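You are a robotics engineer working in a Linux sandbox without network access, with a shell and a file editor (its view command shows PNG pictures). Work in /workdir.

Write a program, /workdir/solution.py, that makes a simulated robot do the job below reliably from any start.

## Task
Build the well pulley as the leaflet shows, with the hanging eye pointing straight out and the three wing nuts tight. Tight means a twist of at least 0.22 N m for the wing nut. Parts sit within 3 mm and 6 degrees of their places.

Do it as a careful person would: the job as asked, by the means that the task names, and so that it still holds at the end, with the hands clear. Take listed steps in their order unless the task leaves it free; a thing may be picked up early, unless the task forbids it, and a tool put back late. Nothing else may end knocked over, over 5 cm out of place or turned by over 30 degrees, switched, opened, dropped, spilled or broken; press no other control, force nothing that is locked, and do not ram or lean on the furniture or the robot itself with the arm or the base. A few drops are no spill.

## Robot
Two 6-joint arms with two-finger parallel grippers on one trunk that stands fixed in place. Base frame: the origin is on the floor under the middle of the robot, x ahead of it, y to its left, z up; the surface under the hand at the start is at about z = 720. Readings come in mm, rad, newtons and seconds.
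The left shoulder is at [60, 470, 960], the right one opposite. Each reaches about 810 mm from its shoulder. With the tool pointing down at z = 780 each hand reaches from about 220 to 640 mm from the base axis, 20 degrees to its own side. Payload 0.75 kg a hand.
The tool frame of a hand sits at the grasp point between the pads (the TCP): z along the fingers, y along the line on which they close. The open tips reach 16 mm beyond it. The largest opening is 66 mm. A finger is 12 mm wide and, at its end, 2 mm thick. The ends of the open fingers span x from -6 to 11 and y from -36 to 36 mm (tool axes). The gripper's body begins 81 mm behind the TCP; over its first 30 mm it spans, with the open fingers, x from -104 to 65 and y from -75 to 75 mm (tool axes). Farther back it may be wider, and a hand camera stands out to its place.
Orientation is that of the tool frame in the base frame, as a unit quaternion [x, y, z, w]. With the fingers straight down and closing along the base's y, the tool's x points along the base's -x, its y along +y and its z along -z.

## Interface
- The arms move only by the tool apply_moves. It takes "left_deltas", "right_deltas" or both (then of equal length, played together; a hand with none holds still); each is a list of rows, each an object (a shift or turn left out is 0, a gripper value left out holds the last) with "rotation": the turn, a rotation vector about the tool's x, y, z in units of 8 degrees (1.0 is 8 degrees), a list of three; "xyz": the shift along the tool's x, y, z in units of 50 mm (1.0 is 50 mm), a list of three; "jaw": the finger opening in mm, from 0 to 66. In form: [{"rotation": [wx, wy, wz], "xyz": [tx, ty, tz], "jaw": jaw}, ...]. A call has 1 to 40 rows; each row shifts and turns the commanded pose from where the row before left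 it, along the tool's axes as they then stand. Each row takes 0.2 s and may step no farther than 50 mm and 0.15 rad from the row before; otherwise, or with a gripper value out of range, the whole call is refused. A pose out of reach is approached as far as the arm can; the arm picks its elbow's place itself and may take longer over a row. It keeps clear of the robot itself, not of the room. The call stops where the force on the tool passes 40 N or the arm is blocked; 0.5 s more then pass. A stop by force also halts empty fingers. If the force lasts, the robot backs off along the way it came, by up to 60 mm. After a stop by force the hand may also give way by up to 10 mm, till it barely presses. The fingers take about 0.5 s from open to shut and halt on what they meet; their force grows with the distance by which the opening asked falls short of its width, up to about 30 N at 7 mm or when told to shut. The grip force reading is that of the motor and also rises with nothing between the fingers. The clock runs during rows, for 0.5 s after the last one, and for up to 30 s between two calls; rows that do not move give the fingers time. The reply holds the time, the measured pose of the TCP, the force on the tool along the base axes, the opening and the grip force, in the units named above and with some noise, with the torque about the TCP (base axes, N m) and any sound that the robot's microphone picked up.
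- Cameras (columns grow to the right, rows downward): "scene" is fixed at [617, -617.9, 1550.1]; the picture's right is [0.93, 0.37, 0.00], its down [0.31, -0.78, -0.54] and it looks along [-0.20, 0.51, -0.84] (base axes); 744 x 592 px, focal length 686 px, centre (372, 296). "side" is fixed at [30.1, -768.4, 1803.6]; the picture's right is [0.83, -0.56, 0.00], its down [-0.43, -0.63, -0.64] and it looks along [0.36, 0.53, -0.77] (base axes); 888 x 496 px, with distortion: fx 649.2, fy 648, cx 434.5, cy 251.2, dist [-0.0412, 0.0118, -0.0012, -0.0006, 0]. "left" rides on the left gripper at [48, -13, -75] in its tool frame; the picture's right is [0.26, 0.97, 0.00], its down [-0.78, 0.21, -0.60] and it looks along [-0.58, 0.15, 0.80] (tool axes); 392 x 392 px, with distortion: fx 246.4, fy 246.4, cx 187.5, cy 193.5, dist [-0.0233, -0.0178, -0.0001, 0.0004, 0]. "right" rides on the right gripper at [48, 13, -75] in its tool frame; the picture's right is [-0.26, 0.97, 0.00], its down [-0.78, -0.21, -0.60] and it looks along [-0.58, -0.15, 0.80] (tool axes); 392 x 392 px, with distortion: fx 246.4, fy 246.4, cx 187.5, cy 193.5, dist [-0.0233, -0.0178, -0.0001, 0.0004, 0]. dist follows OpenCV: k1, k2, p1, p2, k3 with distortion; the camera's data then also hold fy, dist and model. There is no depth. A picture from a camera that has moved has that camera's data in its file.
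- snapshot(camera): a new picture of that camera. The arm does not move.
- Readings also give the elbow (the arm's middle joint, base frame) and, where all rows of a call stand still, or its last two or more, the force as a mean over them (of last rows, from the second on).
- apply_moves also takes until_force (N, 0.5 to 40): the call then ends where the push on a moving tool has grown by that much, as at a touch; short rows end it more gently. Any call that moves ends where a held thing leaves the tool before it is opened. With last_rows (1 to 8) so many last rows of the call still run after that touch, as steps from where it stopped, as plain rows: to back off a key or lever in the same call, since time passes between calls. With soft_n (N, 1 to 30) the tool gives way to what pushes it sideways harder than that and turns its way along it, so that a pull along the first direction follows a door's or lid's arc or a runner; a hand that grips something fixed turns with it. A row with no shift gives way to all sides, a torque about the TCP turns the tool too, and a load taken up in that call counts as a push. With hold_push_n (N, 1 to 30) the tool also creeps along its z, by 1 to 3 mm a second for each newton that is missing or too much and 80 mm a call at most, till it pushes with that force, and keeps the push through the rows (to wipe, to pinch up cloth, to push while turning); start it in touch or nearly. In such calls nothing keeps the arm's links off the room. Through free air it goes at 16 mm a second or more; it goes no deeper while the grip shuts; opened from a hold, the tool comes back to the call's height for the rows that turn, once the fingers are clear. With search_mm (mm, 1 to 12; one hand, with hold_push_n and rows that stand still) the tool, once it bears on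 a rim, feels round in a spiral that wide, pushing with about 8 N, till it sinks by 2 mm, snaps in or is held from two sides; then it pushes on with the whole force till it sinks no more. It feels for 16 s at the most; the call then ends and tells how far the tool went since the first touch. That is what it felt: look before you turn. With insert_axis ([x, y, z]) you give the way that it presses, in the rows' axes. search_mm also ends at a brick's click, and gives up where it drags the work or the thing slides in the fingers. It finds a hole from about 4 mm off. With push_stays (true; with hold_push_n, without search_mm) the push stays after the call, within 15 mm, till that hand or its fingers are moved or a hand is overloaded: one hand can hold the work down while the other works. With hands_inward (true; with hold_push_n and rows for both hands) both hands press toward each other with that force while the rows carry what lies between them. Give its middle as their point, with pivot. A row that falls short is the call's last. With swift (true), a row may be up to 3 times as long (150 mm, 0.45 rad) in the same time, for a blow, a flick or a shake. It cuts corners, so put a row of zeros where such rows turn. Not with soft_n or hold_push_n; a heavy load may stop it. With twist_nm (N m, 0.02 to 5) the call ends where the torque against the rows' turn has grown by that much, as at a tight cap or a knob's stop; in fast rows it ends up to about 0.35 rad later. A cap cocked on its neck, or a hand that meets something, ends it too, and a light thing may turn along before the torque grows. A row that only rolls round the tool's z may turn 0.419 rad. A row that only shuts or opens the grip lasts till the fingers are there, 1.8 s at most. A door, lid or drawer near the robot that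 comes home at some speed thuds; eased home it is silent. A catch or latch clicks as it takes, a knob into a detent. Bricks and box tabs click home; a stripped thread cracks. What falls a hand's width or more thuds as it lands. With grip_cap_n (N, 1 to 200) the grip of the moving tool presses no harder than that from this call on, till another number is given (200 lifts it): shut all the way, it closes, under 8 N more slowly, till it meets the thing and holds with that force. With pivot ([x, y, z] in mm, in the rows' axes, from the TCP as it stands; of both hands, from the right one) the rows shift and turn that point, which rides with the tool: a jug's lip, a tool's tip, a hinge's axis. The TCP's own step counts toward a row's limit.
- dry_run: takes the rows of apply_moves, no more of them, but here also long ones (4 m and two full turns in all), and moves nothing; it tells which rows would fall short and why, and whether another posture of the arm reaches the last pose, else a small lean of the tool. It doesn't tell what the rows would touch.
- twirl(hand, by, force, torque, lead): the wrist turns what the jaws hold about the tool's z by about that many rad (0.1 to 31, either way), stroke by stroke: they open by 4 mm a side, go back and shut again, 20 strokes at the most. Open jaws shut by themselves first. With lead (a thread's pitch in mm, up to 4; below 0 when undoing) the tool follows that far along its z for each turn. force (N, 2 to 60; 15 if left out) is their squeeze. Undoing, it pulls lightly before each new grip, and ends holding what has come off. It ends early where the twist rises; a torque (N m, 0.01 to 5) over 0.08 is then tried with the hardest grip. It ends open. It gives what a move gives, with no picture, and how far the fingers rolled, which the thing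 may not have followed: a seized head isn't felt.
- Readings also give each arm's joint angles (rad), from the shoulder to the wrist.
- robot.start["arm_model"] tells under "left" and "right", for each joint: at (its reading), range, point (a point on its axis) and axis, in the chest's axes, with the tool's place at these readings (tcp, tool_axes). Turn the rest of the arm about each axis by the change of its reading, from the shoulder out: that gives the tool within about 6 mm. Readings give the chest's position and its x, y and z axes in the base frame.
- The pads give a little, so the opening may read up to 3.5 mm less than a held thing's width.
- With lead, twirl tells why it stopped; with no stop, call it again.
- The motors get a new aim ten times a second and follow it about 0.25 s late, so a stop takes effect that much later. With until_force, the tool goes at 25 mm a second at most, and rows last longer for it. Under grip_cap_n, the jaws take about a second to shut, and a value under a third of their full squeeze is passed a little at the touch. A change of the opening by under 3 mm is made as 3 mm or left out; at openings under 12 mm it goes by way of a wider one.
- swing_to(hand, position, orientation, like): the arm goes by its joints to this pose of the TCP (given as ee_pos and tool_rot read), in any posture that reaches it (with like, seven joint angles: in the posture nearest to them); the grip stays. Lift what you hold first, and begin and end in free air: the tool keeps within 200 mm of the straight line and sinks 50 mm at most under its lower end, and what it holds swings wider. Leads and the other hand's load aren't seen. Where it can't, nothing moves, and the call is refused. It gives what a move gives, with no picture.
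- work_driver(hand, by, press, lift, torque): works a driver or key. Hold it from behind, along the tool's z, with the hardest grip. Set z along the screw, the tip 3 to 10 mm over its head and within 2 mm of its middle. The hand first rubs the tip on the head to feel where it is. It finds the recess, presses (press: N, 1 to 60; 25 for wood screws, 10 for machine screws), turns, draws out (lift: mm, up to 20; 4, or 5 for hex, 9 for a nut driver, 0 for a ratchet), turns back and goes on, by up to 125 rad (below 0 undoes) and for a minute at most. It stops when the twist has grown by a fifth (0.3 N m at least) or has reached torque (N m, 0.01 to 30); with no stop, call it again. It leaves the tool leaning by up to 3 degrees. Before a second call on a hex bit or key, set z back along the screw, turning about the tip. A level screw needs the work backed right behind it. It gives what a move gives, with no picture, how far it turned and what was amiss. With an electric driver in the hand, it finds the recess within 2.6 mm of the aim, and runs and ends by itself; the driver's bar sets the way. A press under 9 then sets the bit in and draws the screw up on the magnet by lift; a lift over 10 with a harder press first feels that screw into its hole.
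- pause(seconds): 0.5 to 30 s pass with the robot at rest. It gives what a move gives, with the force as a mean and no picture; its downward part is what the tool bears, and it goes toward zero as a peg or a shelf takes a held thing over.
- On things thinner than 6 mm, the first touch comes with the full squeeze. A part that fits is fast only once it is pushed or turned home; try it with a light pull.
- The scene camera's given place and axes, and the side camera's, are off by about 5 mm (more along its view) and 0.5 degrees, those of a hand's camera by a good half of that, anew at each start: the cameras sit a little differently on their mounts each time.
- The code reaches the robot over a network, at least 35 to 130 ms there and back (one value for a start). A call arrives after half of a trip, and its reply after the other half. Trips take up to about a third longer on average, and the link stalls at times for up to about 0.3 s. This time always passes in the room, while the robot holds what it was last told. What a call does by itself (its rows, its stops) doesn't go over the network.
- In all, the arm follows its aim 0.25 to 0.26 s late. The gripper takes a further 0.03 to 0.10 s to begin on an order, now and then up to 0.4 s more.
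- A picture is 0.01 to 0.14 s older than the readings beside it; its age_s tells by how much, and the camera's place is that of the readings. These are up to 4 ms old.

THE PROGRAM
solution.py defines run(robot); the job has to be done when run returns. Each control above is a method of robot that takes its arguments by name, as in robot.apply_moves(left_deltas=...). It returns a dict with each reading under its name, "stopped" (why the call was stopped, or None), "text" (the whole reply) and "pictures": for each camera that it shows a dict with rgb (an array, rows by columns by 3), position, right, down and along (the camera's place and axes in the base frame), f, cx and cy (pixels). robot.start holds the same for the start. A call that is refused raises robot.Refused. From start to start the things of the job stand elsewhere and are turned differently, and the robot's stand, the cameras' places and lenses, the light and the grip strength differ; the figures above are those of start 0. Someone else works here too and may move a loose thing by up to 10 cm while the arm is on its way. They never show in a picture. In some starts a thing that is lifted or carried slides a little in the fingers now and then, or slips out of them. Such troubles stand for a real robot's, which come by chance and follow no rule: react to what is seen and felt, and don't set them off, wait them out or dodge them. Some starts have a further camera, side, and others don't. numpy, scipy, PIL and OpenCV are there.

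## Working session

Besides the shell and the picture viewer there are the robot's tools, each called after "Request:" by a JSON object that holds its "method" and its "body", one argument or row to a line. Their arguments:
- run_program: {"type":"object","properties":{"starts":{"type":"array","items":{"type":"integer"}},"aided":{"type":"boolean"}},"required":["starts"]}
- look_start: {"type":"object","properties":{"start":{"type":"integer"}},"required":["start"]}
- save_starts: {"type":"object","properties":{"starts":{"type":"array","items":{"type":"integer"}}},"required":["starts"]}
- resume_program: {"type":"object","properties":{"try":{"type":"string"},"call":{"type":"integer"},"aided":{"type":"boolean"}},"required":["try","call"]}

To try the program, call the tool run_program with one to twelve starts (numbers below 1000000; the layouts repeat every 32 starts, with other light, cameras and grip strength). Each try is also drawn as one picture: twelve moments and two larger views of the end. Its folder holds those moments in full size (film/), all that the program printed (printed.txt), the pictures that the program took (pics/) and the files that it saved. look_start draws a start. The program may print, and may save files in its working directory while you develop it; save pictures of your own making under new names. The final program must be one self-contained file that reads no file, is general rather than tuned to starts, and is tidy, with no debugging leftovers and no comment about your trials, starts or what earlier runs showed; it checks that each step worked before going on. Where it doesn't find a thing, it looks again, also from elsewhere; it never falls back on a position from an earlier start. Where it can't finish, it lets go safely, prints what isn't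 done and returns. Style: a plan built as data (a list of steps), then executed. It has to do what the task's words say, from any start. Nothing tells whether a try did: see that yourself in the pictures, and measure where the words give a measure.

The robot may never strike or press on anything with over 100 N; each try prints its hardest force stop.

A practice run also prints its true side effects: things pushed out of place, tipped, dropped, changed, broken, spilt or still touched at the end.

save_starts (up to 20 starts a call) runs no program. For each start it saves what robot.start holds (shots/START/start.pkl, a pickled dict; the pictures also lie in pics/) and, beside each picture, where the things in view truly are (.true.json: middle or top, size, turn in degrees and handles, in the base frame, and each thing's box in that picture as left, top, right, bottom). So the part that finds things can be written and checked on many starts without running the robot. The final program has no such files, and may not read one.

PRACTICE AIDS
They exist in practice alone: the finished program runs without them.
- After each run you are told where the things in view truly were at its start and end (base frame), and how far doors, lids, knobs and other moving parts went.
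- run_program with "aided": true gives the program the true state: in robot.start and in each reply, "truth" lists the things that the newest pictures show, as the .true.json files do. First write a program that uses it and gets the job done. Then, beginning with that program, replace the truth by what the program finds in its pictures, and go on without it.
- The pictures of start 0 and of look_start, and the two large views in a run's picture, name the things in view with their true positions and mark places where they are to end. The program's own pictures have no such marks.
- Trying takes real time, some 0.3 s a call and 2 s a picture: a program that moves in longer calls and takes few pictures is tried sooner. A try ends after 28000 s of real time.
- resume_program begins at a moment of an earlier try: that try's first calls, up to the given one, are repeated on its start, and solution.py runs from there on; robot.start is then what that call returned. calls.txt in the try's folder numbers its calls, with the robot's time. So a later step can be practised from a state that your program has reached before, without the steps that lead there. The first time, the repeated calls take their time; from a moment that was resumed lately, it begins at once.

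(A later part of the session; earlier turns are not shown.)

View /workdir/tmp/m0.png

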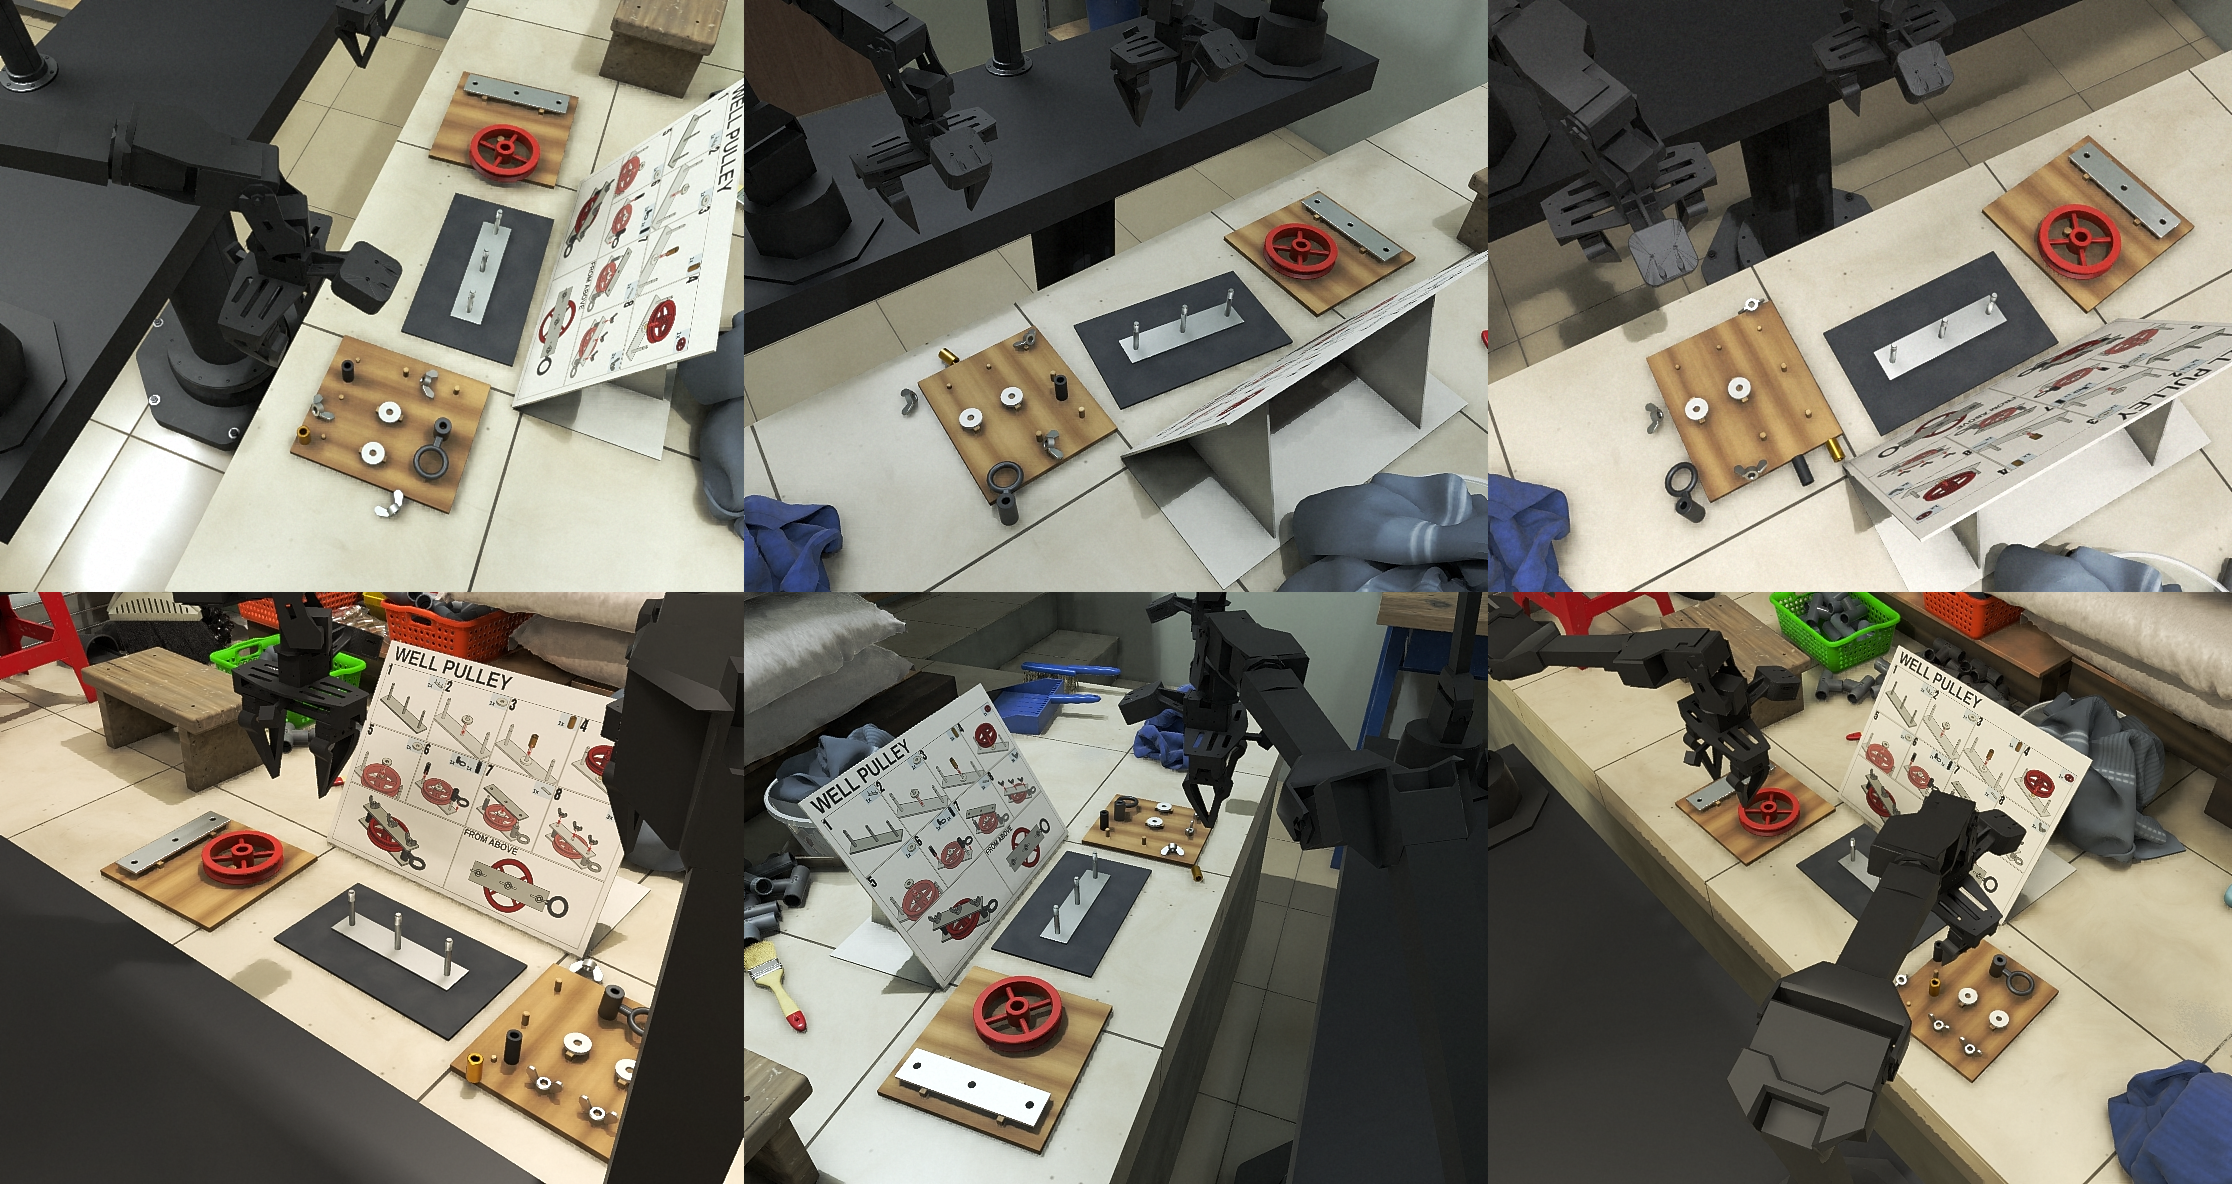

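View /workdir/tmp/m1.png

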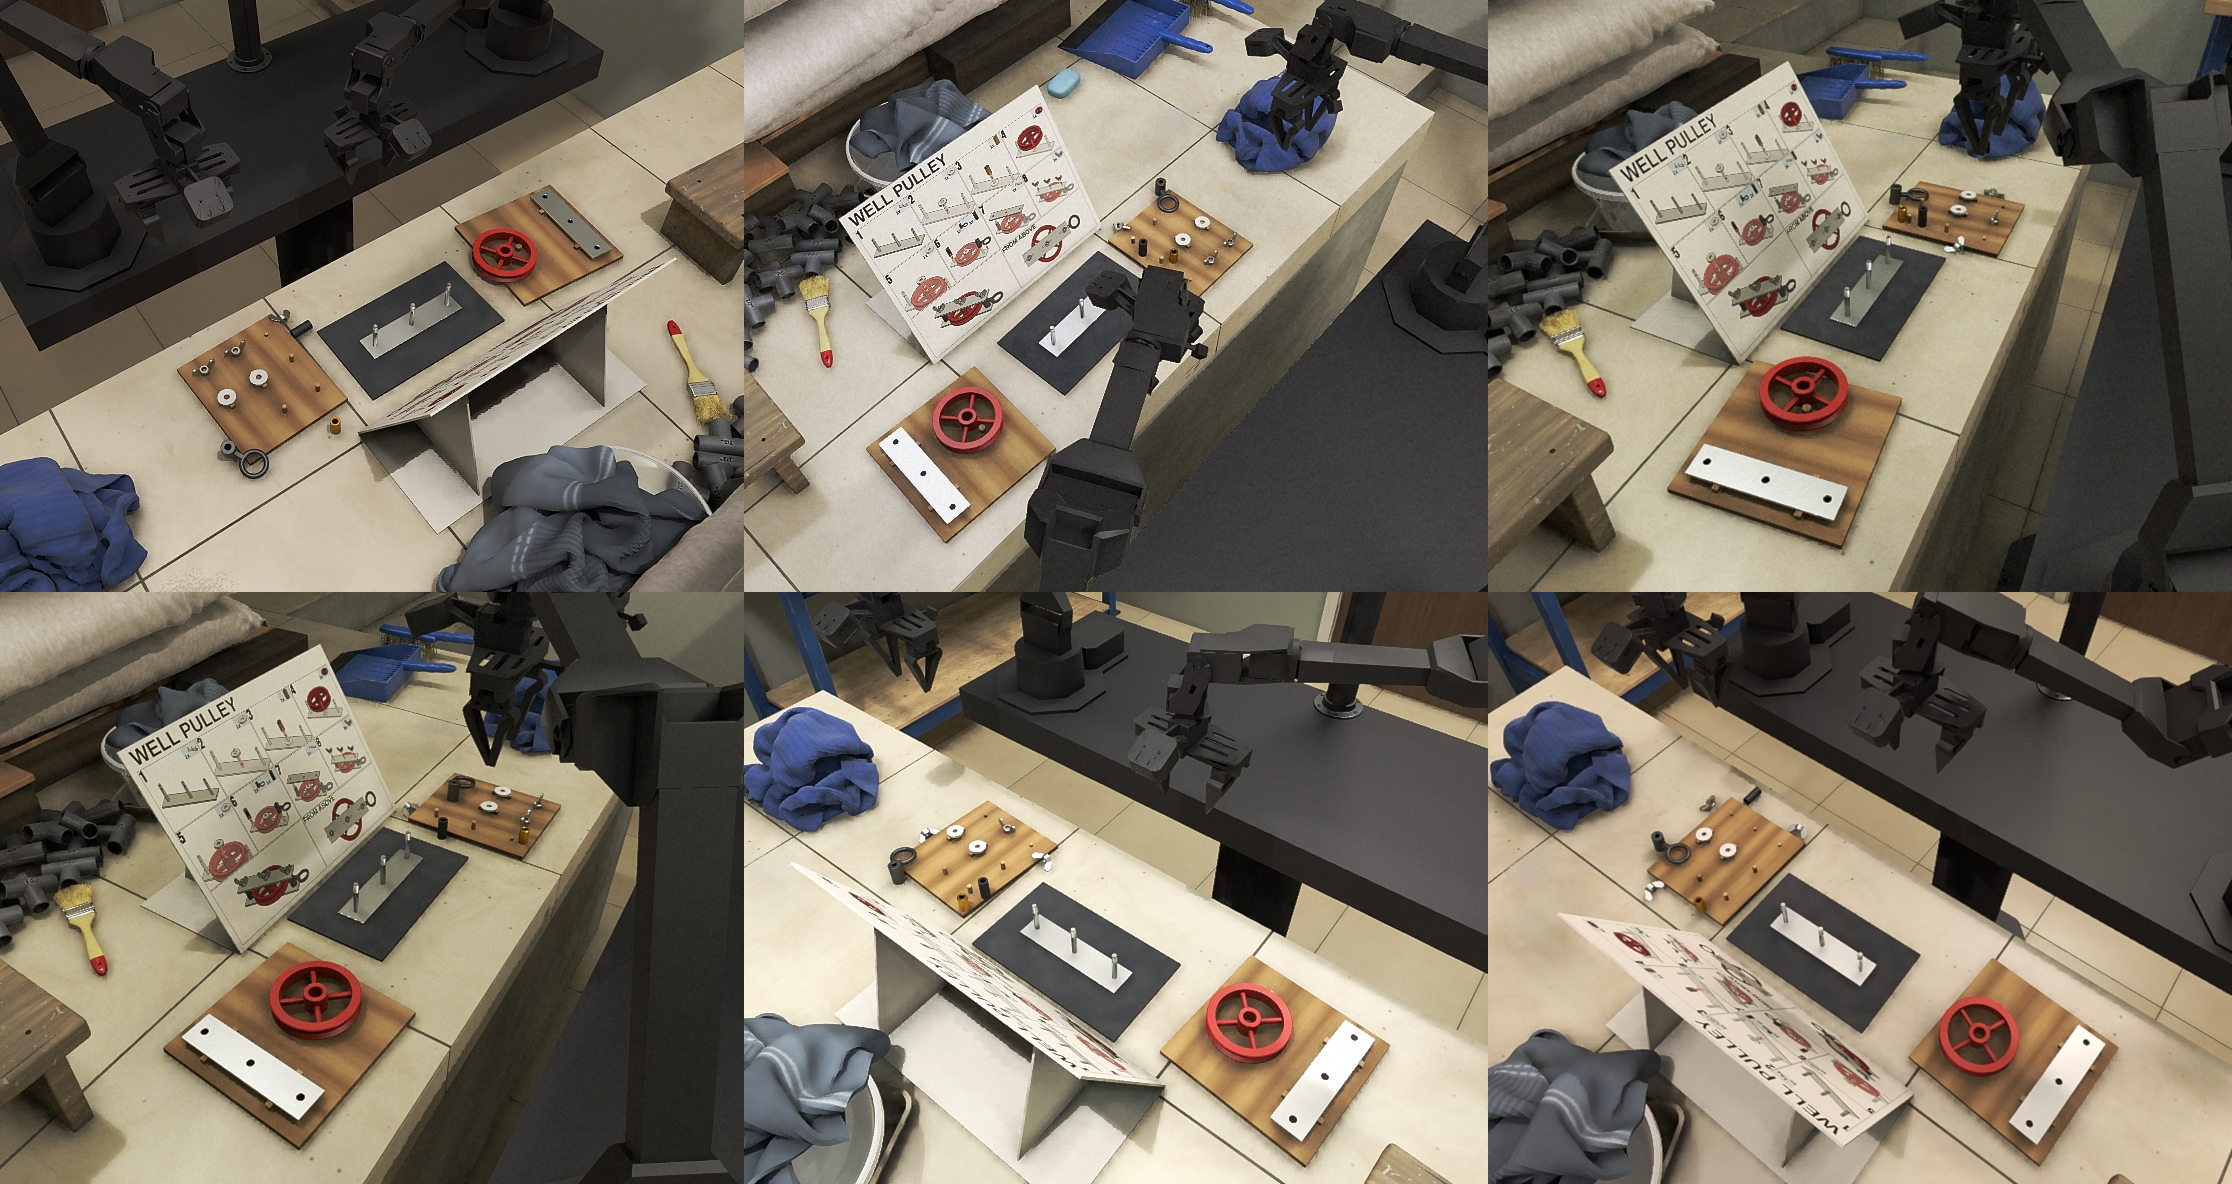

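```bash
cd /workdir; python3 -c "
from PIL import Image
import pickle, numpy as np, cv2
st=pickle.load(open('shots/3/start.pkl','rb'))
im=st['pictures']['scene']['rgb']
c=im[30:380,310:640]
c=cv2.resize(c,None,fx=4,fy=4,interpolation=cv2.INTER_CUBIC)
Image.fromarray(c).save('tmp/leaf.png')
"
python3 - <<'E'
import json,collections
rows=collections.defaultdict(list)
for s in range(32):
    seen={}
    for cam in ('scene','side','left','right'):
        d=json.load(open(f'/workdir/shots/{s}/pics/000_{cam}.true.json'))
        for x in d['things']:
            seen[(x['name'],tuple(x['centre']))]=x
    T=list(seen.values())
    def g(n): return [x for x in T if x['name']==n]
    f=lambda x:f"({x['centre'][0]:.0f},{x['centre'][1]:.0f},{x['centre'][2]:.0f} y{x['yaw']:.0f} t{x['tilt']})"
    print(s,'strap',f(g('studded strap')[0]),'board',f(g('small parts board')[0]),'leaf',g('leaflet')[0]['centre'][:2],'wheel',f(g('pulley wheel')[0]),'ds',f(g('drilled strap')[0]))
    print('    bush',*map(f,g('brass bush')),'sleeve',*map(f,g('spacer sleeve')),'eye',*map(f,g('hanging eye')),'nuts',*map(f,g('wing nut')), 'W',*[x['centre'][2] for x in g('nylon washer')])
E
```

```text
0 strap (557,-28,753 y-89 t0) board (515,-290,732 y-90 t0) leaf [750.0, -10.0] wheel (525,200,742 y-145 t0) ds (507,348,739 y2 t0)
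    bush (422,-359,742 y-79 t0) sleeve (440,-259,747 y-121 t0) eye (580,-319,745 y-90 t5) nuts (543,-230,735 y98 t117) (552,-397,728 y-124 t90) (426,-315,735 y144 t117) W 739.0 739.0
1 strap (439,-83,753 y-100 t0) board (415,-340,732 y-90 t0) leaf [650.0, -60.0] wheel (421,166,742 y-90 t0) ds (422,281,739 y0 t0)
    bush (295,-377,728 y105 t90) sleeve (439,-283,747 y-172 t0) eye (518,-406,736 y156 t5) nuts (331,-275,735 y-73 t117) (329,-451,726 y-20 t117) (498,-331,735 y159 t117) W 739.0 739.0
2 strap (565,-25,753 y-90 t0) board (515,-290,732 y-90 t0) leaf [750.0, -10.0] wheel (536,215,742 y-161 t0) ds (493,327,739 y10 t0)
    bush (635,-219,728 y-91 t90) sleeve (638,-265,728 y-93 t90) eye (594,-400,733 y176 t19) nuts (407,-227,730 y-85 t163) (609,-320,735 y-105 t117) (489,-401,726 y-17 t117) W 739.0 739.0
3 strap (422,-42,753 y-90 t0) board (415,-290,732 y-90 t0) leaf [650.0, -10.0] wheel (428,240,742 y96 t0) ds (397,351,739 y3 t0)
    bush (311,-229,742 y-142 t0) sleeve (356,-245,747 y-4 t0) eye (480,-319,745 y-90 t5) nuts (537,-236,726 y99 t117) (343,-290,739 y-90 t0) (343,-348,739 y-90 t0) W 739.0 739.0
4 strap (554,-31,753 y-90 t0) board (515,-290,732 y-90 t0) leaf [750.0, -10.0] wheel (531,213,742 y-90 t0) ds (531,328,739 y0 t0)
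    bush (399,-178,728 y25 t90) sleeve (595,-250,747 y-110 t0) eye (580,-319,745 y-90 t5) nuts (454,-219,735 y-163 t117) (443,-290,739 y-90 t0) (443,-348,739 y-90 t0) W 739.0 739.0Traceback (most recent call last):
  File "<stdin>", line 12, in <module>
IndexError: list index out of range
```

View /workdir/tmp/leaf.png

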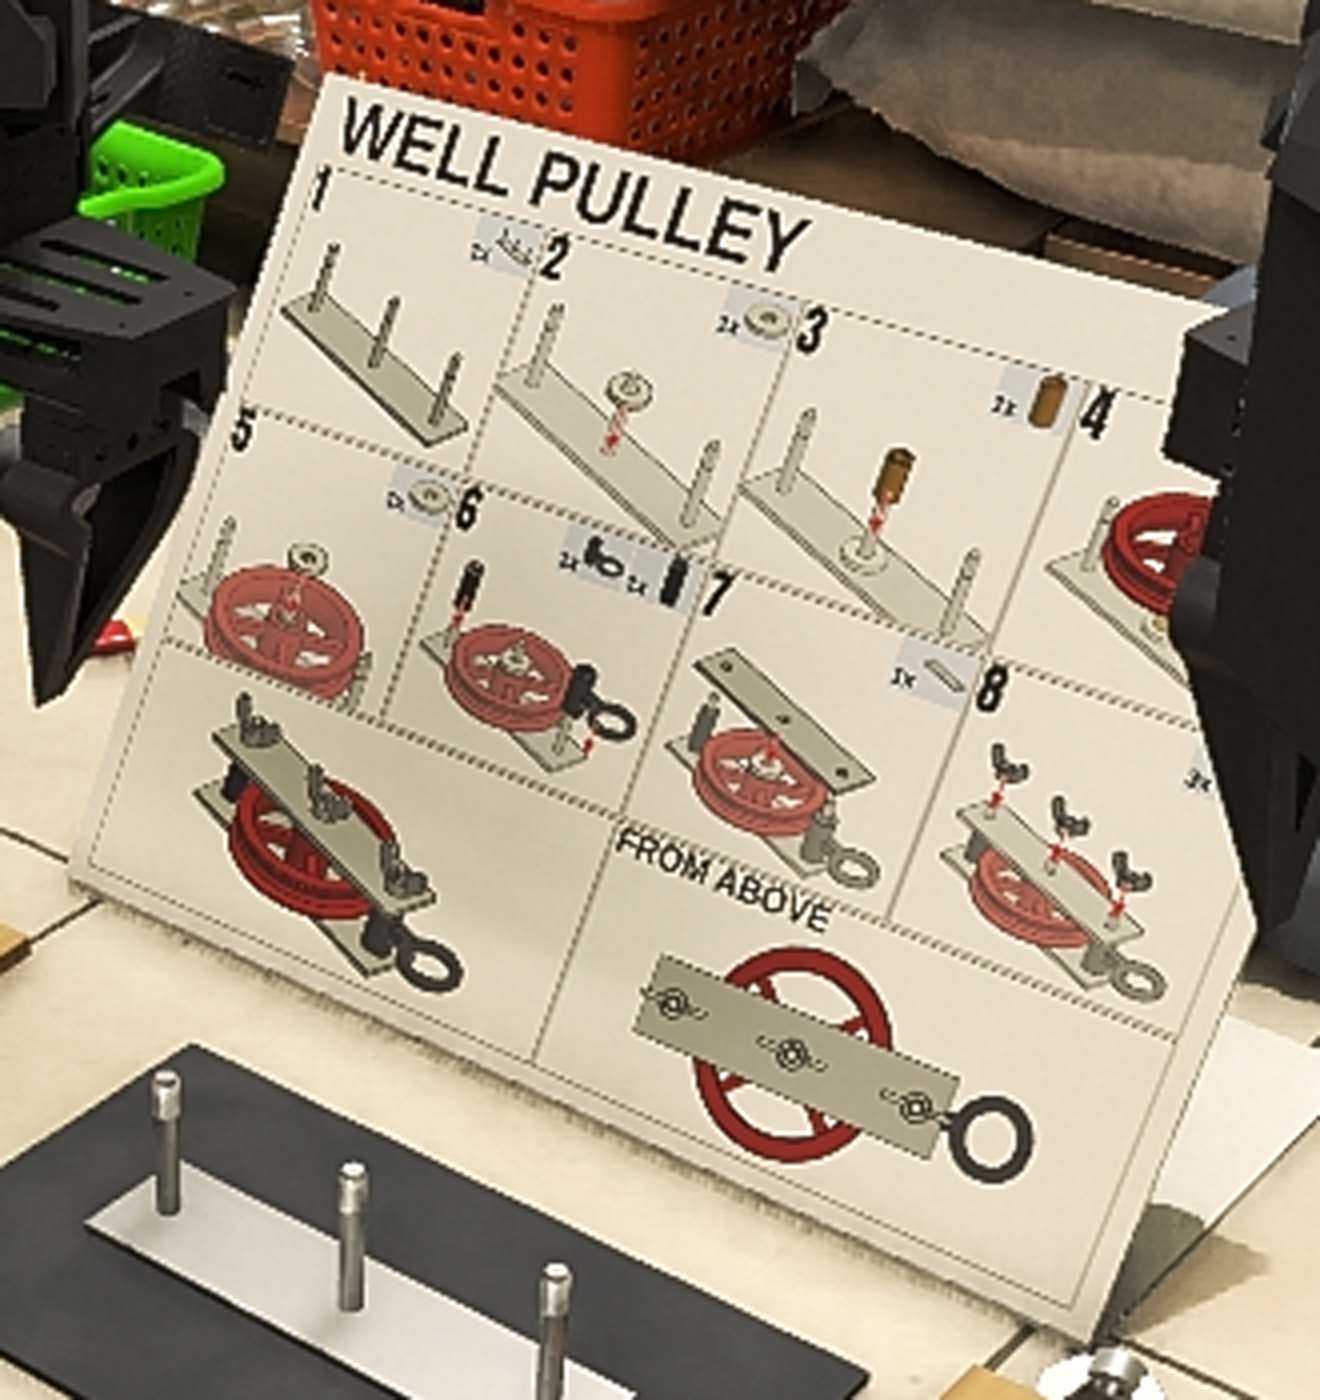

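```bash
cd /workdir; cat > tmp/truths.py <<'E'
import json,collections
def truth(s):
    seen={}
    for cam in ('scene','side','left','right'):
        d=json.load(open(f'/workdir/shots/{s}/pics/000_{cam}.true.json'))
        for x in d['things']:
            seen[(x['name'],tuple(x['centre']))]=x
    return list(seen.values())
if __name__=='__main__':
  for s in range(32):
    T=truth(s)
    def g(n): return [x for x in T if x['name']==n]
    f=lambda x:f"({x['centre'][0]:.0f},{x['centre'][1]:.0f},{x['centre'][2]:.0f} y{x['yaw']:.0f} t{x['tilt']})"
    print(s,'strap',f(g('studded strap')[0]),'board',f(g('small parts board')[0]),'leaf',*[(x['centre'][:2],x['yaw']) for x in g('leaflet')],'wheel',f(g('pulley wheel')[0]),'ds',f(g('drilled strap')[0]))
    print('    bush',*map(f,g('brass bush')),'sleeve',*map(f,g('spacer sleeve')),'eye',*map(f,g('hanging eye')),'nuts',*map(f,g('wing nut')), 'W',*[x['centre'][2] for x in g('nylon washer')])
E
python3 tmp/truths.py
```

```text
0 strap (557,-28,753 y-89 t0) board (515,-290,732 y-90 t0) leaf ([750.0, -10.0], -90.0) wheel (525,200,742 y-145 t0) ds (507,348,739 y2 t0)
    bush (422,-359,742 y-79 t0) sleeve (440,-259,747 y-121 t0) eye (580,-319,745 y-90 t5) nuts (543,-230,735 y98 t117) (552,-397,728 y-124 t90) (426,-315,735 y144 t117) W 739.0 739.0
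1 strap (439,-83,753 y-100 t0) board (415,-340,732 y-90 t0) leaf ([650.0, -60.0], -90.0) wheel (421,166,742 y-90 t0) ds (422,281,739 y0 t0)
    bush (295,-377,728 y105 t90) sleeve (439,-283,747 y-172 t0) eye (518,-406,736 y156 t5) nuts (331,-275,735 y-73 t117) (329,-451,726 y-20 t117) (498,-331,735 y159 t117) W 739.0 739.0
2 strap (565,-25,753 y-90 t0) board (515,-290,732 y-90 t0) leaf ([750.0, -10.0], -90.0) wheel (536,215,742 y-161 t0) ds (493,327,739 y10 t0)
    bush (635,-219,728 y-91 t90) sleeve (638,-265,728 y-93 t90) eye (594,-400,733 y176 t19) nuts (407,-227,730 y-85 t163) (609,-320,735 y-105 t117) (489,-401,726 y-17 t117) W 739.0 739.0
3 strap (422,-42,753 y-90 t0) board (415,-290,732 y-90 t0) leaf ([650.0, -10.0], -90.0) wheel (428,240,742 y96 t0) ds (397,351,739 y3 t0)
    bush (311,-229,742 y-142 t0) sleeve (356,-245,747 y-4 t0) eye (480,-319,745 y-90 t5) nuts (537,-236,726 y99 t117) (343,-290,739 y-90 t0) (343,-348,739 y-90 t0) W 739.0 739.0
4 strap (554,-31,753 y-90 t0) board (515,-290,732 y-90 t0) leaf ([750.0, -10.0], -90.0) wheel (531,213,742 y-90 t0) ds (531,328,739 y0 t0)
    bush (399,-178,728 y25 t90) sleeve (595,-250,747 y-110 t0) eye (580,-319,745 y-90 t5) nuts (454,-219,735 y-163 t117) (443,-290,739 y-90 t0) (443,-348,739 y-90 t0) W 739.0 739.0
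5 strap (515,-25,753 y-90 t0) board (458,-287,732 y-85 t0) leaf wheel (472,234,742 y-88 t0) ds (468,349,739 y2 t0)
    bush (425,-245,742 y-108 t0) sleeve (476,-202,747 y20 t0) eye (526,-310,745 y-85 t5) nuts (399,-197,730 y-172 t163) (387,-294,739 y-85 t0) (392,-351,739 y-85 t0) W 739.0 739.0
6 strap (441,-82,753 y-90 t0) board (397,-344,732 y-87 t0) leaf ([650.0, -60.0], -90.0) wheel (422,135,742 y76 t0) ds (429,288,739 y-5 t0)
    bush (529,-293,733 y-158 t0) sleeve (344,-236,728 y-177 t90) eye (498,-430,733 y29 t19) nuts (303,-250,728 y-84 t89) (325,-348,739 y-87 t0) (329,-405,739 y-87 t0) W 739.0 739.0
7 strap (533,-90,753 y-88 t0) board (515,-340,732 y-90 t0) leaf wheel (523,184,742 y82 t0) ds (506,292,739 y-4 t0)
    bush (496,-296,742 y-37 t0) sleeve (549,-270,747 y-38 t0) eye (605,-401,736 y152 t5) nuts (622,-290,733 y12 t132) (443,-340,739 y-90 t0) (443,-398,739 y-90 t0) W 739.0 739.0
8 strap (515,25,753 y-90 t0) board (465,-240,732 y-90 t0) leaf ([700.0, 40.0], -90.0) wheel (491,270,742 y-52 t0) ds (465,403,739 y6 t0)
    bush (544,-178,742 y167 t0) sleeve (506,-179,747 y-127 t0) eye (561,-259,736 y-148 t5) nuts (431,-145,728 y57 t85) (393,-240,739 y-90 t0) (426,-351,726 y-6 t117) W 739.0 739.0
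9 strap (515,25,753 y-90 t0) board (465,-240,732 y-90 t0) leaf ([700.0, 40.0], -90.0) wheel (462,273,742 y-94 t0) ds (471,387,739 y-4 t0)
    bush (375,-186,742 y-34 t0) sleeve (499,-141,738 y59 t0) eye (530,-269,745 y-90 t5) nuts (583,-179,726 y85 t117) (393,-240,739 y-90 t0) (393,-298,739 y-90 t0) W 739.0 739.0
10 strap (465,-75,753 y-90 t0) board (408,-340,732 y-93 t0) leaf ([650.0, -60.0], -90.0) wheel (421,189,742 y-95 t0) ds (430,304,739 y-5 t0)
    bush (505,-264,742 y178 t0) sleeve (467,-257,747 y-95 t0) eye (502,-417,736 y-142 t5) nuts (352,-239,728 y85 t89) (336,-336,739 y-93 t0) (426,-441,726 y177 t117) W 739.0 739.0
11 strap (451,-48,753 y-89 t0) board (415,-290,732 y-90 t0) leaf ([650.0, -10.0], -90.0) wheel (436,228,742 y20 t2) ds (424,350,739 y-4 t0)
    bush (519,-247,742 y-16 t0) sleeve (285,-350,728 y-88 t90) eye (466,-372,736 y95 t5) nuts (295,-230,726 y-84 t117) (345,-405,726 y7 t117) (541,-343,726 y-172 t117) W 739.0 739.0
12 strap (515,75,753 y-90 t0) board (465,-190,732 y-90 t0) leaf ([700.0, 90.0], -90.0) wheel (486,244,741 y-78 t7) ds (465,430,739 y0 t0)
    bush (510,-79,728 y3 t90) sleeve (340,-211,728 y-94 t90) eye (530,-219,745 y-90 t5) nuts (415,-128,735 y-64 t117) (524,-285,728 y148 t87) (393,-248,739 y-90 t0) W 739.0 739.0
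13 strap (496,-35,753 y-89 t0) board (465,-290,732 y-90 t0) leaf wheel (474,228,742 y16 t0) ds (427,349,739 y6 t0)
    bush (436,-239,742 y-157 t0) sleeve (578,-239,738 y65 t0) eye (530,-319,745 y-90 t5) nuts (354,-306,728 y125 t87) (423,-320,735 y103 t117) (452,-403,726 y12 t117) W 739.0 739.0
14 strap (446,-88,753 y-91 t0) board (415,-340,732 y-90 t0) leaf ([650.0, -60.0], -90.0) wheel (423,180,742 y-94 t0) ds (430,295,739 y-4 t0)
    bush (426,-253,742 y162 t0) sleeve (537,-264,733 y-104 t72) eye (480,-369,745 y-90 t5) nuts (389,-290,736 y-179 t103) (331,-431,733 y55 t133) (530,-374,726 y-88 t117) W 739.0 739.0
15 strap (465,75,753 y-90 t0) board (415,-190,732 y-90 t0) leaf ([650.0, 90.0], -90.0) wheel (412,326,742 y-76 t0) ds (385,438,739 y14 t0)
    bush (432,-92,733 y64 t0) sleeve (492,-113,747 y118 t0) eye (480,-219,745 y-90 t5) nuts (379,-123,735 y93 t117) (343,-190,739 y-90 t0) (477,-299,728 y95 t90) W 739.0 739.0
16 strap (465,-75,753 y-90 t0) board (408,-339,732 y-89 t0) leaf ([650.0, -60.0], -90.0) wheel (432,165,742 y-90 t0) ds (432,280,739 y0 t0)
    bush (330,-295,742 y-146 t0) sleeve (369,-260,747 y-119 t0) eye (530,-414,736 y-179 t5) nuts (293,-248,728 y-24 t87) (336,-341,739 y-89 t0) (344,-411,736 y160 t102) W 739.0 739.0
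17 strap (547,-39,753 y-83 t0) board (515,-290,732 y-90 t0) leaf ([750.0, -10.0], -90.0) wheel (516,246,742 y-91 t0) ds (519,361,739 y-1 t0)
    bush (411,-306,742 y-90 t0) sleeve (398,-183,728 y-150 t90) eye (631,-351,736 y-118 t5) nuts (555,-231,735 y166 t117) (443,-290,739 y-90 t0) (460,-348,735 y-54 t117) W 739.0 739.0
18 strap (524,-37,753 y-85 t0) board (515,-290,732 y-90 t0) leaf ([750.0, -10.0], -90.0) wheel (540,193,742 y94 t0) ds (511,353,739 y-6 t0)
    bush (574,-246,742 y-25 t0) sleeve (611,-229,747 y-150 t0) eye (580,-319,745 y-90 t5) nuts (443,-232,739 y-90 t0) (444,-303,735 y157 t117) (457,-356,736 y-25 t110) W 739.0 739.0
19 strap (435,-85,753 y-89 t0) board (415,-340,732 y-90 t0) leaf ([644.0, -69.0], -91.0) wheel (417,180,742 y-86 t0) ds (409,295,739 y4 t0)
    bush (295,-350,728 y105 t90) sleeve (401,-268,747 y79 t0) eye (480,-369,745 y-90 t5) nuts (298,-277,727 y-144 t99) (348,-378,736 y68 t108) (441,-451,726 y-25 t117) W 739.0 739.0
20 strap (439,141,753 y-15 t0) board (422,-240,732 y-86 t0) leaf ([650.0, 40.0], -90.0) wheel (424,281,742 y-85 t0) ds (415,395,739 y5 t0)
    bush (475,-199,742 y-165 t0) sleeve (294,-242,728 y92 t90) eye (489,-265,745 y-86 t5) nuts (330,-151,728 y58 t87) (456,-349,728 y-90 t90) (358,-318,735 y57 t117) W 739.0 739.0
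21 strap (465,-25,753 y-90 t0) board (415,-290,732 y-90 t0) leaf ([650.0, -10.0], -90.0) wheel (426,184,742 y115 t1) ds (430,329,739 y0 t0)
    bush (504,-192,733 y145 t0) sleeve (418,-208,747 y124 t0) eye (480,-319,745 y-90 t5) nuts (343,-232,739 y-90 t0) (370,-356,735 y85 t117) (462,-401,726 y44 t117) W 739.0 739.0
22 strap (507,-29,753 y-89 t0) board (464,-289,732 y-87 t0) leaf wheel (479,228,742 y-88 t0) ds (476,343,739 y2 t0)
    bush (437,-185,728 y-30 t90) sleeve (440,-247,747 y-78 t0) eye (531,-315,745 y-87 t5) nuts (389,-235,739 y-87 t0) (438,-404,726 y-76 t117) (396,-351,739 y-87 t0) W 739.0 739.0
23 strap (565,-25,753 y-90 t0) board (525,-291,732 y-92 t0) leaf ([750.0, -10.0], -90.0) wheel (525,160,742 y-111 t0) ds (511,332,739 y-8 t0)
    bush (551,-224,742 y132 t0) sleeve (630,-253,747 y113 t0) eye (589,-322,745 y-91 t5) nuts (396,-337,726 y-98 t117) (453,-289,739 y-92 t0) (451,-347,739 y-92 t0) W 739.0 739.0
24 strap (515,-25,753 y-90 t0) board (468,-284,732 y-92 t0) leaf ([700.0, -10.0], -90.0) wheel (465,170,742 y-74 t12) ds (465,353,739 y-1 t0)
    bush (369,-212,742 y-180 t0) sleeve (512,-177,730 y-10 t82) eye (582,-276,736 y138 t5) nuts (398,-223,739 y-92 t0) (396,-281,739 y-92 t0) (429,-396,728 y-89 t90) W 739.0 739.0
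25 strap (565,25,753 y-90 t0) board (515,-240,732 y-90 t0) leaf ([750.0, 40.0], -90.0) wheel (521,292,742 y-81 t0) ds (503,405,739 y9 t0)
    bush (549,-191,742 y146 t0) sleeve (390,-215,728 y77 t90) eye (580,-269,745 y-90 t5) nuts (443,-182,739 y-90 t0) (443,-240,739 y-90 t0) (449,-286,735 y-2 t117) W 739.0 739.0
26 strap (454,2,753 y-90 t0) board (415,-240,732 y-90 t0) leaf ([650.0, 40.0], -90.0) wheel (418,212,742 y75 t0) ds (379,380,739 y2 t0)
    bush (305,-142,733 y-121 t0) sleeve (453,-200,747 y43 t0) eye (480,-269,745 y-90 t5) nuts (502,-192,735 y105 t117) (540,-272,726 y152 t117) (349,-271,735 y-173 t117) W 739.0 739.0
27 strap (515,-25,753 y-90 t0) board (479,-291,732 y-90 t0) leaf ([700.0, -10.0], -90.0) wheel (499,235,742 y-130 t1) ds (472,351,739 y-6 t0)
    bush (350,-272,733 y-102 t0) sleeve (544,-229,747 y-90 t0) eye (544,-320,745 y-90 t5) nuts (488,-191,728 y97 t92) (397,-302,735 y175 t117) (433,-384,730 y-176 t76) W 739.0 739.0
28 strap (493,12,753 y-85 t0) board (465,-240,732 y-90 t0) leaf ([700.0, 40.0], -90.0) wheel (466,264,742 y55 t2) ds (470,399,739 y-4 t0)
    bush (363,-251,742 y4 t0) sleeve (531,-211,747 y55 t0) eye (577,-297,736 y-160 t5) nuts (587,-194,726 y82 t117) (393,-240,739 y-90 t0) (375,-319,735 y-125 t117) W 739.0 739.0
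29 strap (465,-75,753 y-90 t0) board (415,-340,732 y-90 t0) leaf ([650.0, -60.0], -90.0) wheel (420,191,742 y85 t2) ds (401,292,739 y2 t0)
    bush (286,-293,728 y-95 t90) sleeve (455,-295,747 y-57 t0) eye (480,-369,745 y-90 t5) nuts (496,-233,726 y-149 t117) (354,-368,735 y43 t117) (544,-424,726 y121 t117) W 739.0 739.0
30 strap (465,-75,753 y-90 t0) board (415,-340,732 y-90 t0) leaf ([650.0, -60.0], -90.0) wheel (418,174,742 y-96 t0) ds (429,289,739 y-6 t0)
    bush (370,-242,733 y57 t0) sleeve (484,-227,730 y-179 t81) eye (480,-369,745 y-90 t5) nuts (522,-269,730 y-70 t76) (343,-340,739 y-90 t0) (468,-451,726 y51 t117) W 739.0 739.0
31 strap (446,-89,753 y-85 t0) board (415,-343,732 y-89 t0) leaf ([650.0, -60.0], -90.0) wheel (418,162,742 y-95 t0) ds (428,277,739 y-5 t0)
    bush (328,-297,742 y-157 t0) sleeve (396,-286,747 y48 t0) eye (480,-371,745 y-88 t5) nuts (293,-418,726 y-88 t117) (343,-345,739 y-89 t0) (544,-406,726 y-27 t117) W 739.0 739.0
```

```bash
cd /workdir; cat > solution.py <<'E'
import numpy as np, pickle, time, os
from scipy.spatial.transform import Rotation as Rot
LOG=[]
def run(robot):
    print(os.getcwd(), [a for a in dir(robot) if not a.startswith('_')])
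    st=robot.start
    cmd={h:(np.array(st[h+'_ee_pos'],float),Rot.from_quat(st[h+'_tool_rot']).as_matrix()) for h in ('left','right')}
    LOG.append(('start',st,dict(cmd)))
    def move(h,p,R,jaw=None,step=40,**kw):
        p0,R0=cmd[h]; p=np.array(p,float)
        rv=Rot.from_matrix(R0.T@R).as_rotvec()
        n=int(max(1,np.ceil(np.linalg.norm(p-p0)/step),np.ceil(np.linalg.norm(rv)/0.14)))
        rows=[];Rc=R0
        for i in range(n):
            row={'xyz':(Rc.T@(p-p0)/n/50).tolist(),'rotation':(rv/n/np.radians(8)).tolist()}
            if jaw is not None: row['jaw']=jaw
            rows.append(row); Rc=Rc@Rot.from_rotvec(rv/n).as_matrix()
        t=time.time()
        r=robot.apply_moves(**{h+'_deltas':rows},**kw)
        cmd[h]=(p,R)
        e=np.array(r[h+'_ee_pos'])-p
        er=np.degrees(Rot.from_matrix(Rot.from_quat(r[h+'_tool_rot']).as_matrix()@R.T).as_rotvec())
        print(h,n,p.round(),'err',e.round(1),er.round(1),r['stopped'],'t',r['time'],'F',r[h+'_ft_force'],'real',round(time.time()-t,2),list(r.get('pictures',{})))
        LOG.append(('move',r,dict(cmd)))
        return r
    def snap(c):
        t=time.time()
        r=robot.snapshot(camera=c); LOG.append(('snap',r,dict(cmd)))
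        print('snap',c,r['time'],round(time.time()-t,2), r['right_ee_pos'])
        return r
    D=np.diag([-1.,1,-1])
    def ori(yaw,tilt=0): return Rot.from_euler('z',yaw,degrees=True).as_matrix()@Rot.from_euler('y',-tilt,degrees=True).as_matrix()@D
    r=move('right',[400,-290,900],ori(0)); print(r['text'])
    r=snap('right'); print(r['text'])
    for p,y,t in [([400,-290,850],0,0),([400,-290,850],0,-25),([400,-290,850],45,0),([400,-290,850],90,0),([400,-290,850],-45,0),([350,-330,800],0,0),([343,-290,775],0,0),([343,-290,775],90,0),([343,-290,775],45,0),([480,-319,800],0,0),([410,-290,780],0,0),([537,-236,770],0,0),([537,-236,770],60,0),([420,-100,850],30,0),([420,-42,820],30,0),([420,-42,820],60,10),([420,-110,810],0,0),([420,-110,810],90,0)]:
        move('right',p,ori(y,t)); snap('right')
        if len(LOG)==5: move('left',[380,280,900],ori(0)); snap('left')
    r=robot.pause(seconds=2); print(r['text'])
    for p,y,t in [([400,280,850],0,0),([428,240,800],0,0),([428,240,800],-60,0),([400,350,790],-90,0)]:
        move('left',p,ori(y,t)); snap('left')
    snap('scene');snap('side')
    pickle.dump(LOG,open('log.pkl','wb'))
E
```

```text
(no output)
```

Request:
{"method": "run_program", "body": {
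  "starts": [3],
  "aided": true
}}

```text
start 3: the program crashed; ended at 2 s after 2 calls; force stops 0; side effects: none; picture: runs/003_start3/film.png
truly, at the start (base frame, mm): studded strap middle [422.0, -42.0, 753.0], turned -90.0 degrees; nylon washer middle [410.0, -290.0, 739.0], turned -90.0 degrees; nylon washer middle [410.0, -348.0, 739.0], turned -90.0 degrees; brass bush middle [311.0, -229.0, 742.0], turned -142.0 degrees; pulley wheel middle [428.0, 240.0, 742.0], turned 96.0 degrees; spacer sleeve middle [356.0, -245.0, 747.0], turned -4.0 degrees; hanging eye middle [480.0, -319.0, 745.0], turned -90.0 degrees; drilled strap middle [397.0, 351.0, 739.0], turned 3.0 degrees; wing nut middle [537.0, -236.0, 726.0], turned 99.0 degrees; wing nut middle [343.0, -290.0, 739.0], turned -90.0 degrees; wing nut middle [343.0, -348.0, 739.0], turned -90.0 degrees; rubber work mat middle [422.0, -42.0, 722.0], turned -90.0 degrees; small parts board middle [415.0, -290.0, 732.0], turned -90.0 degrees; leaflet middle [650.0, -10.0, 853.0], turned -90.0 degrees; wheel board middle [401.0, 281.0, 729.0], turned -87.0 degrees; blue t-shirt middle [464.0, -656.0, 765.0], its own corners (two of the hem, then the upper outer ends) [[563.0, -700.0, 722.0], [530.0, -681.0, 721.0], [560.0, -616.0, 750.0], [561.0, -631.0, 724.0]], the middle of its top edge [405.0, -634.0, 798.0], 12% lying open
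truly, at the end (base frame, mm): studded strap middle [422.0, -42.0, 753.0], turned -90.0 degrees; nylon washer middle [410.0, -290.0, 739.0], turned -90.0 degrees; nylon washer middle [410.0, -348.0, 739.0], turned -90.0 degrees; brass bush middle [311.0, -229.0, 742.0], turned -142.0 degrees; pulley wheel middle [428.0, 240.0, 742.0], turned 96.0 degrees; spacer sleeve middle [356.0, -245.0, 747.0], turned -4.0 degrees; hanging eye middle [480.0, -319.0, 745.0], turned -90.0 degrees; drilled strap middle [397.0, 351.0, 739.0], turned 3.0 degrees; wing nut middle [537.0, -236.0, 726.0], turned 99.0 degrees; wing nut middle [343.0, -290.0, 739.0], turned -90.0 degrees; wing nut middle [343.0, -348.0, 739.0], turned -90.0 degrees; small parts board middle [415.0, -290.0, 732.0], turned -90.0 degrees; rubber work mat middle [422.0, -42.0, 722.0], turned -90.0 degrees; leaflet middle [650.0, -10.0, 853.0], turned -90.0 degrees; wheel board middle [401.0, 281.0, 729.0], turned -87.0 degrees; blue t-shirt middle [464.0, -656.0, 765.0], its own corners (two of the hem, then the upper outer ends) [[563.0, -700.0, 722.0], [530.0, -681.0, 721.0], [560.0, -616.0, 750.0], [561.0, -631.0, 724.0]], the middle of its top edge [405.0, -634.0, 798.0], 12% lying open
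/workdir/runs/003_start3 ['Refused', 'start']
right 4 [ 400. -290.  900.] err [ 1.5 -2.1  4.7] [ 0.2 -0.5  0.1] None t 1.4 F [-0.7, -0.9, 1.8] real 0.89 []
time: 1.4
left_ee_pos: [351.9, 36.6, 967.8]
left_tool_rot: [0.001, 1.0, 0.007, -0.004]
left_ft_force: [1.4, -2.0, 0.2]
left_wrist_torque: [0.08, 0.04, -0.01]
left_grip_width: 65.9
left_finger_force: 0.1
left_joint angles: [0.979, 0.634, 0.0, 0.934, -0.002, 1.592, 0.976]
left_elbow: [186.0, 282.9, 1166.9]
right_ee_pos: [401.5, -292.1, 904.7]
right_tool_rot: [-0.001, 1.0, 0.002, 0.004]
right_ft_force: [-0.7, -0.9, 1.8]
right_wrist_torque: [-0.13, 0.09, 0.04]
right_grip_width: 65.9
right_finger_force: 0.1
right_joint angles: [0.482, 0.197, 0.0, 1.852, 0.0, 1.086, 0.478]
right_elbow: [163.9, -416.0, 1242.0]
right joints allow a turn about the tool's z of: [2.443, -3.491]
chest position: [-0.0, 0.1, 960.1]
chest axes: [[1.0, 0.0, 0.0], [0.0, 1.0, 0.0], [0.0, 0.0, 1.0]]
Traceback (most recent call last):
  File "solution.py", line 34, in run
    r=snap('right'); print(r['text'])
  File "solution.py", line 29, in snap
    print('snap',c,r['time'],round(time.time()-t,2), r['right_ee_pos'])
                   ~^^^^^^^^
KeyError: 'time'
```

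```bash
cd /workdir; sed -i "s/print('snap',c,r\['time'\],round(time.time()-t,2), r\['right_ee_pos'\])/print('snap',c,round(time.time()-t,2)) if len(LOG)<4 else None/; s/r=snap('right'); print(r\['text'\])/r=snap('right'); print(r.keys(),r['text'])/" solution.py
```

```text
(no output)
```

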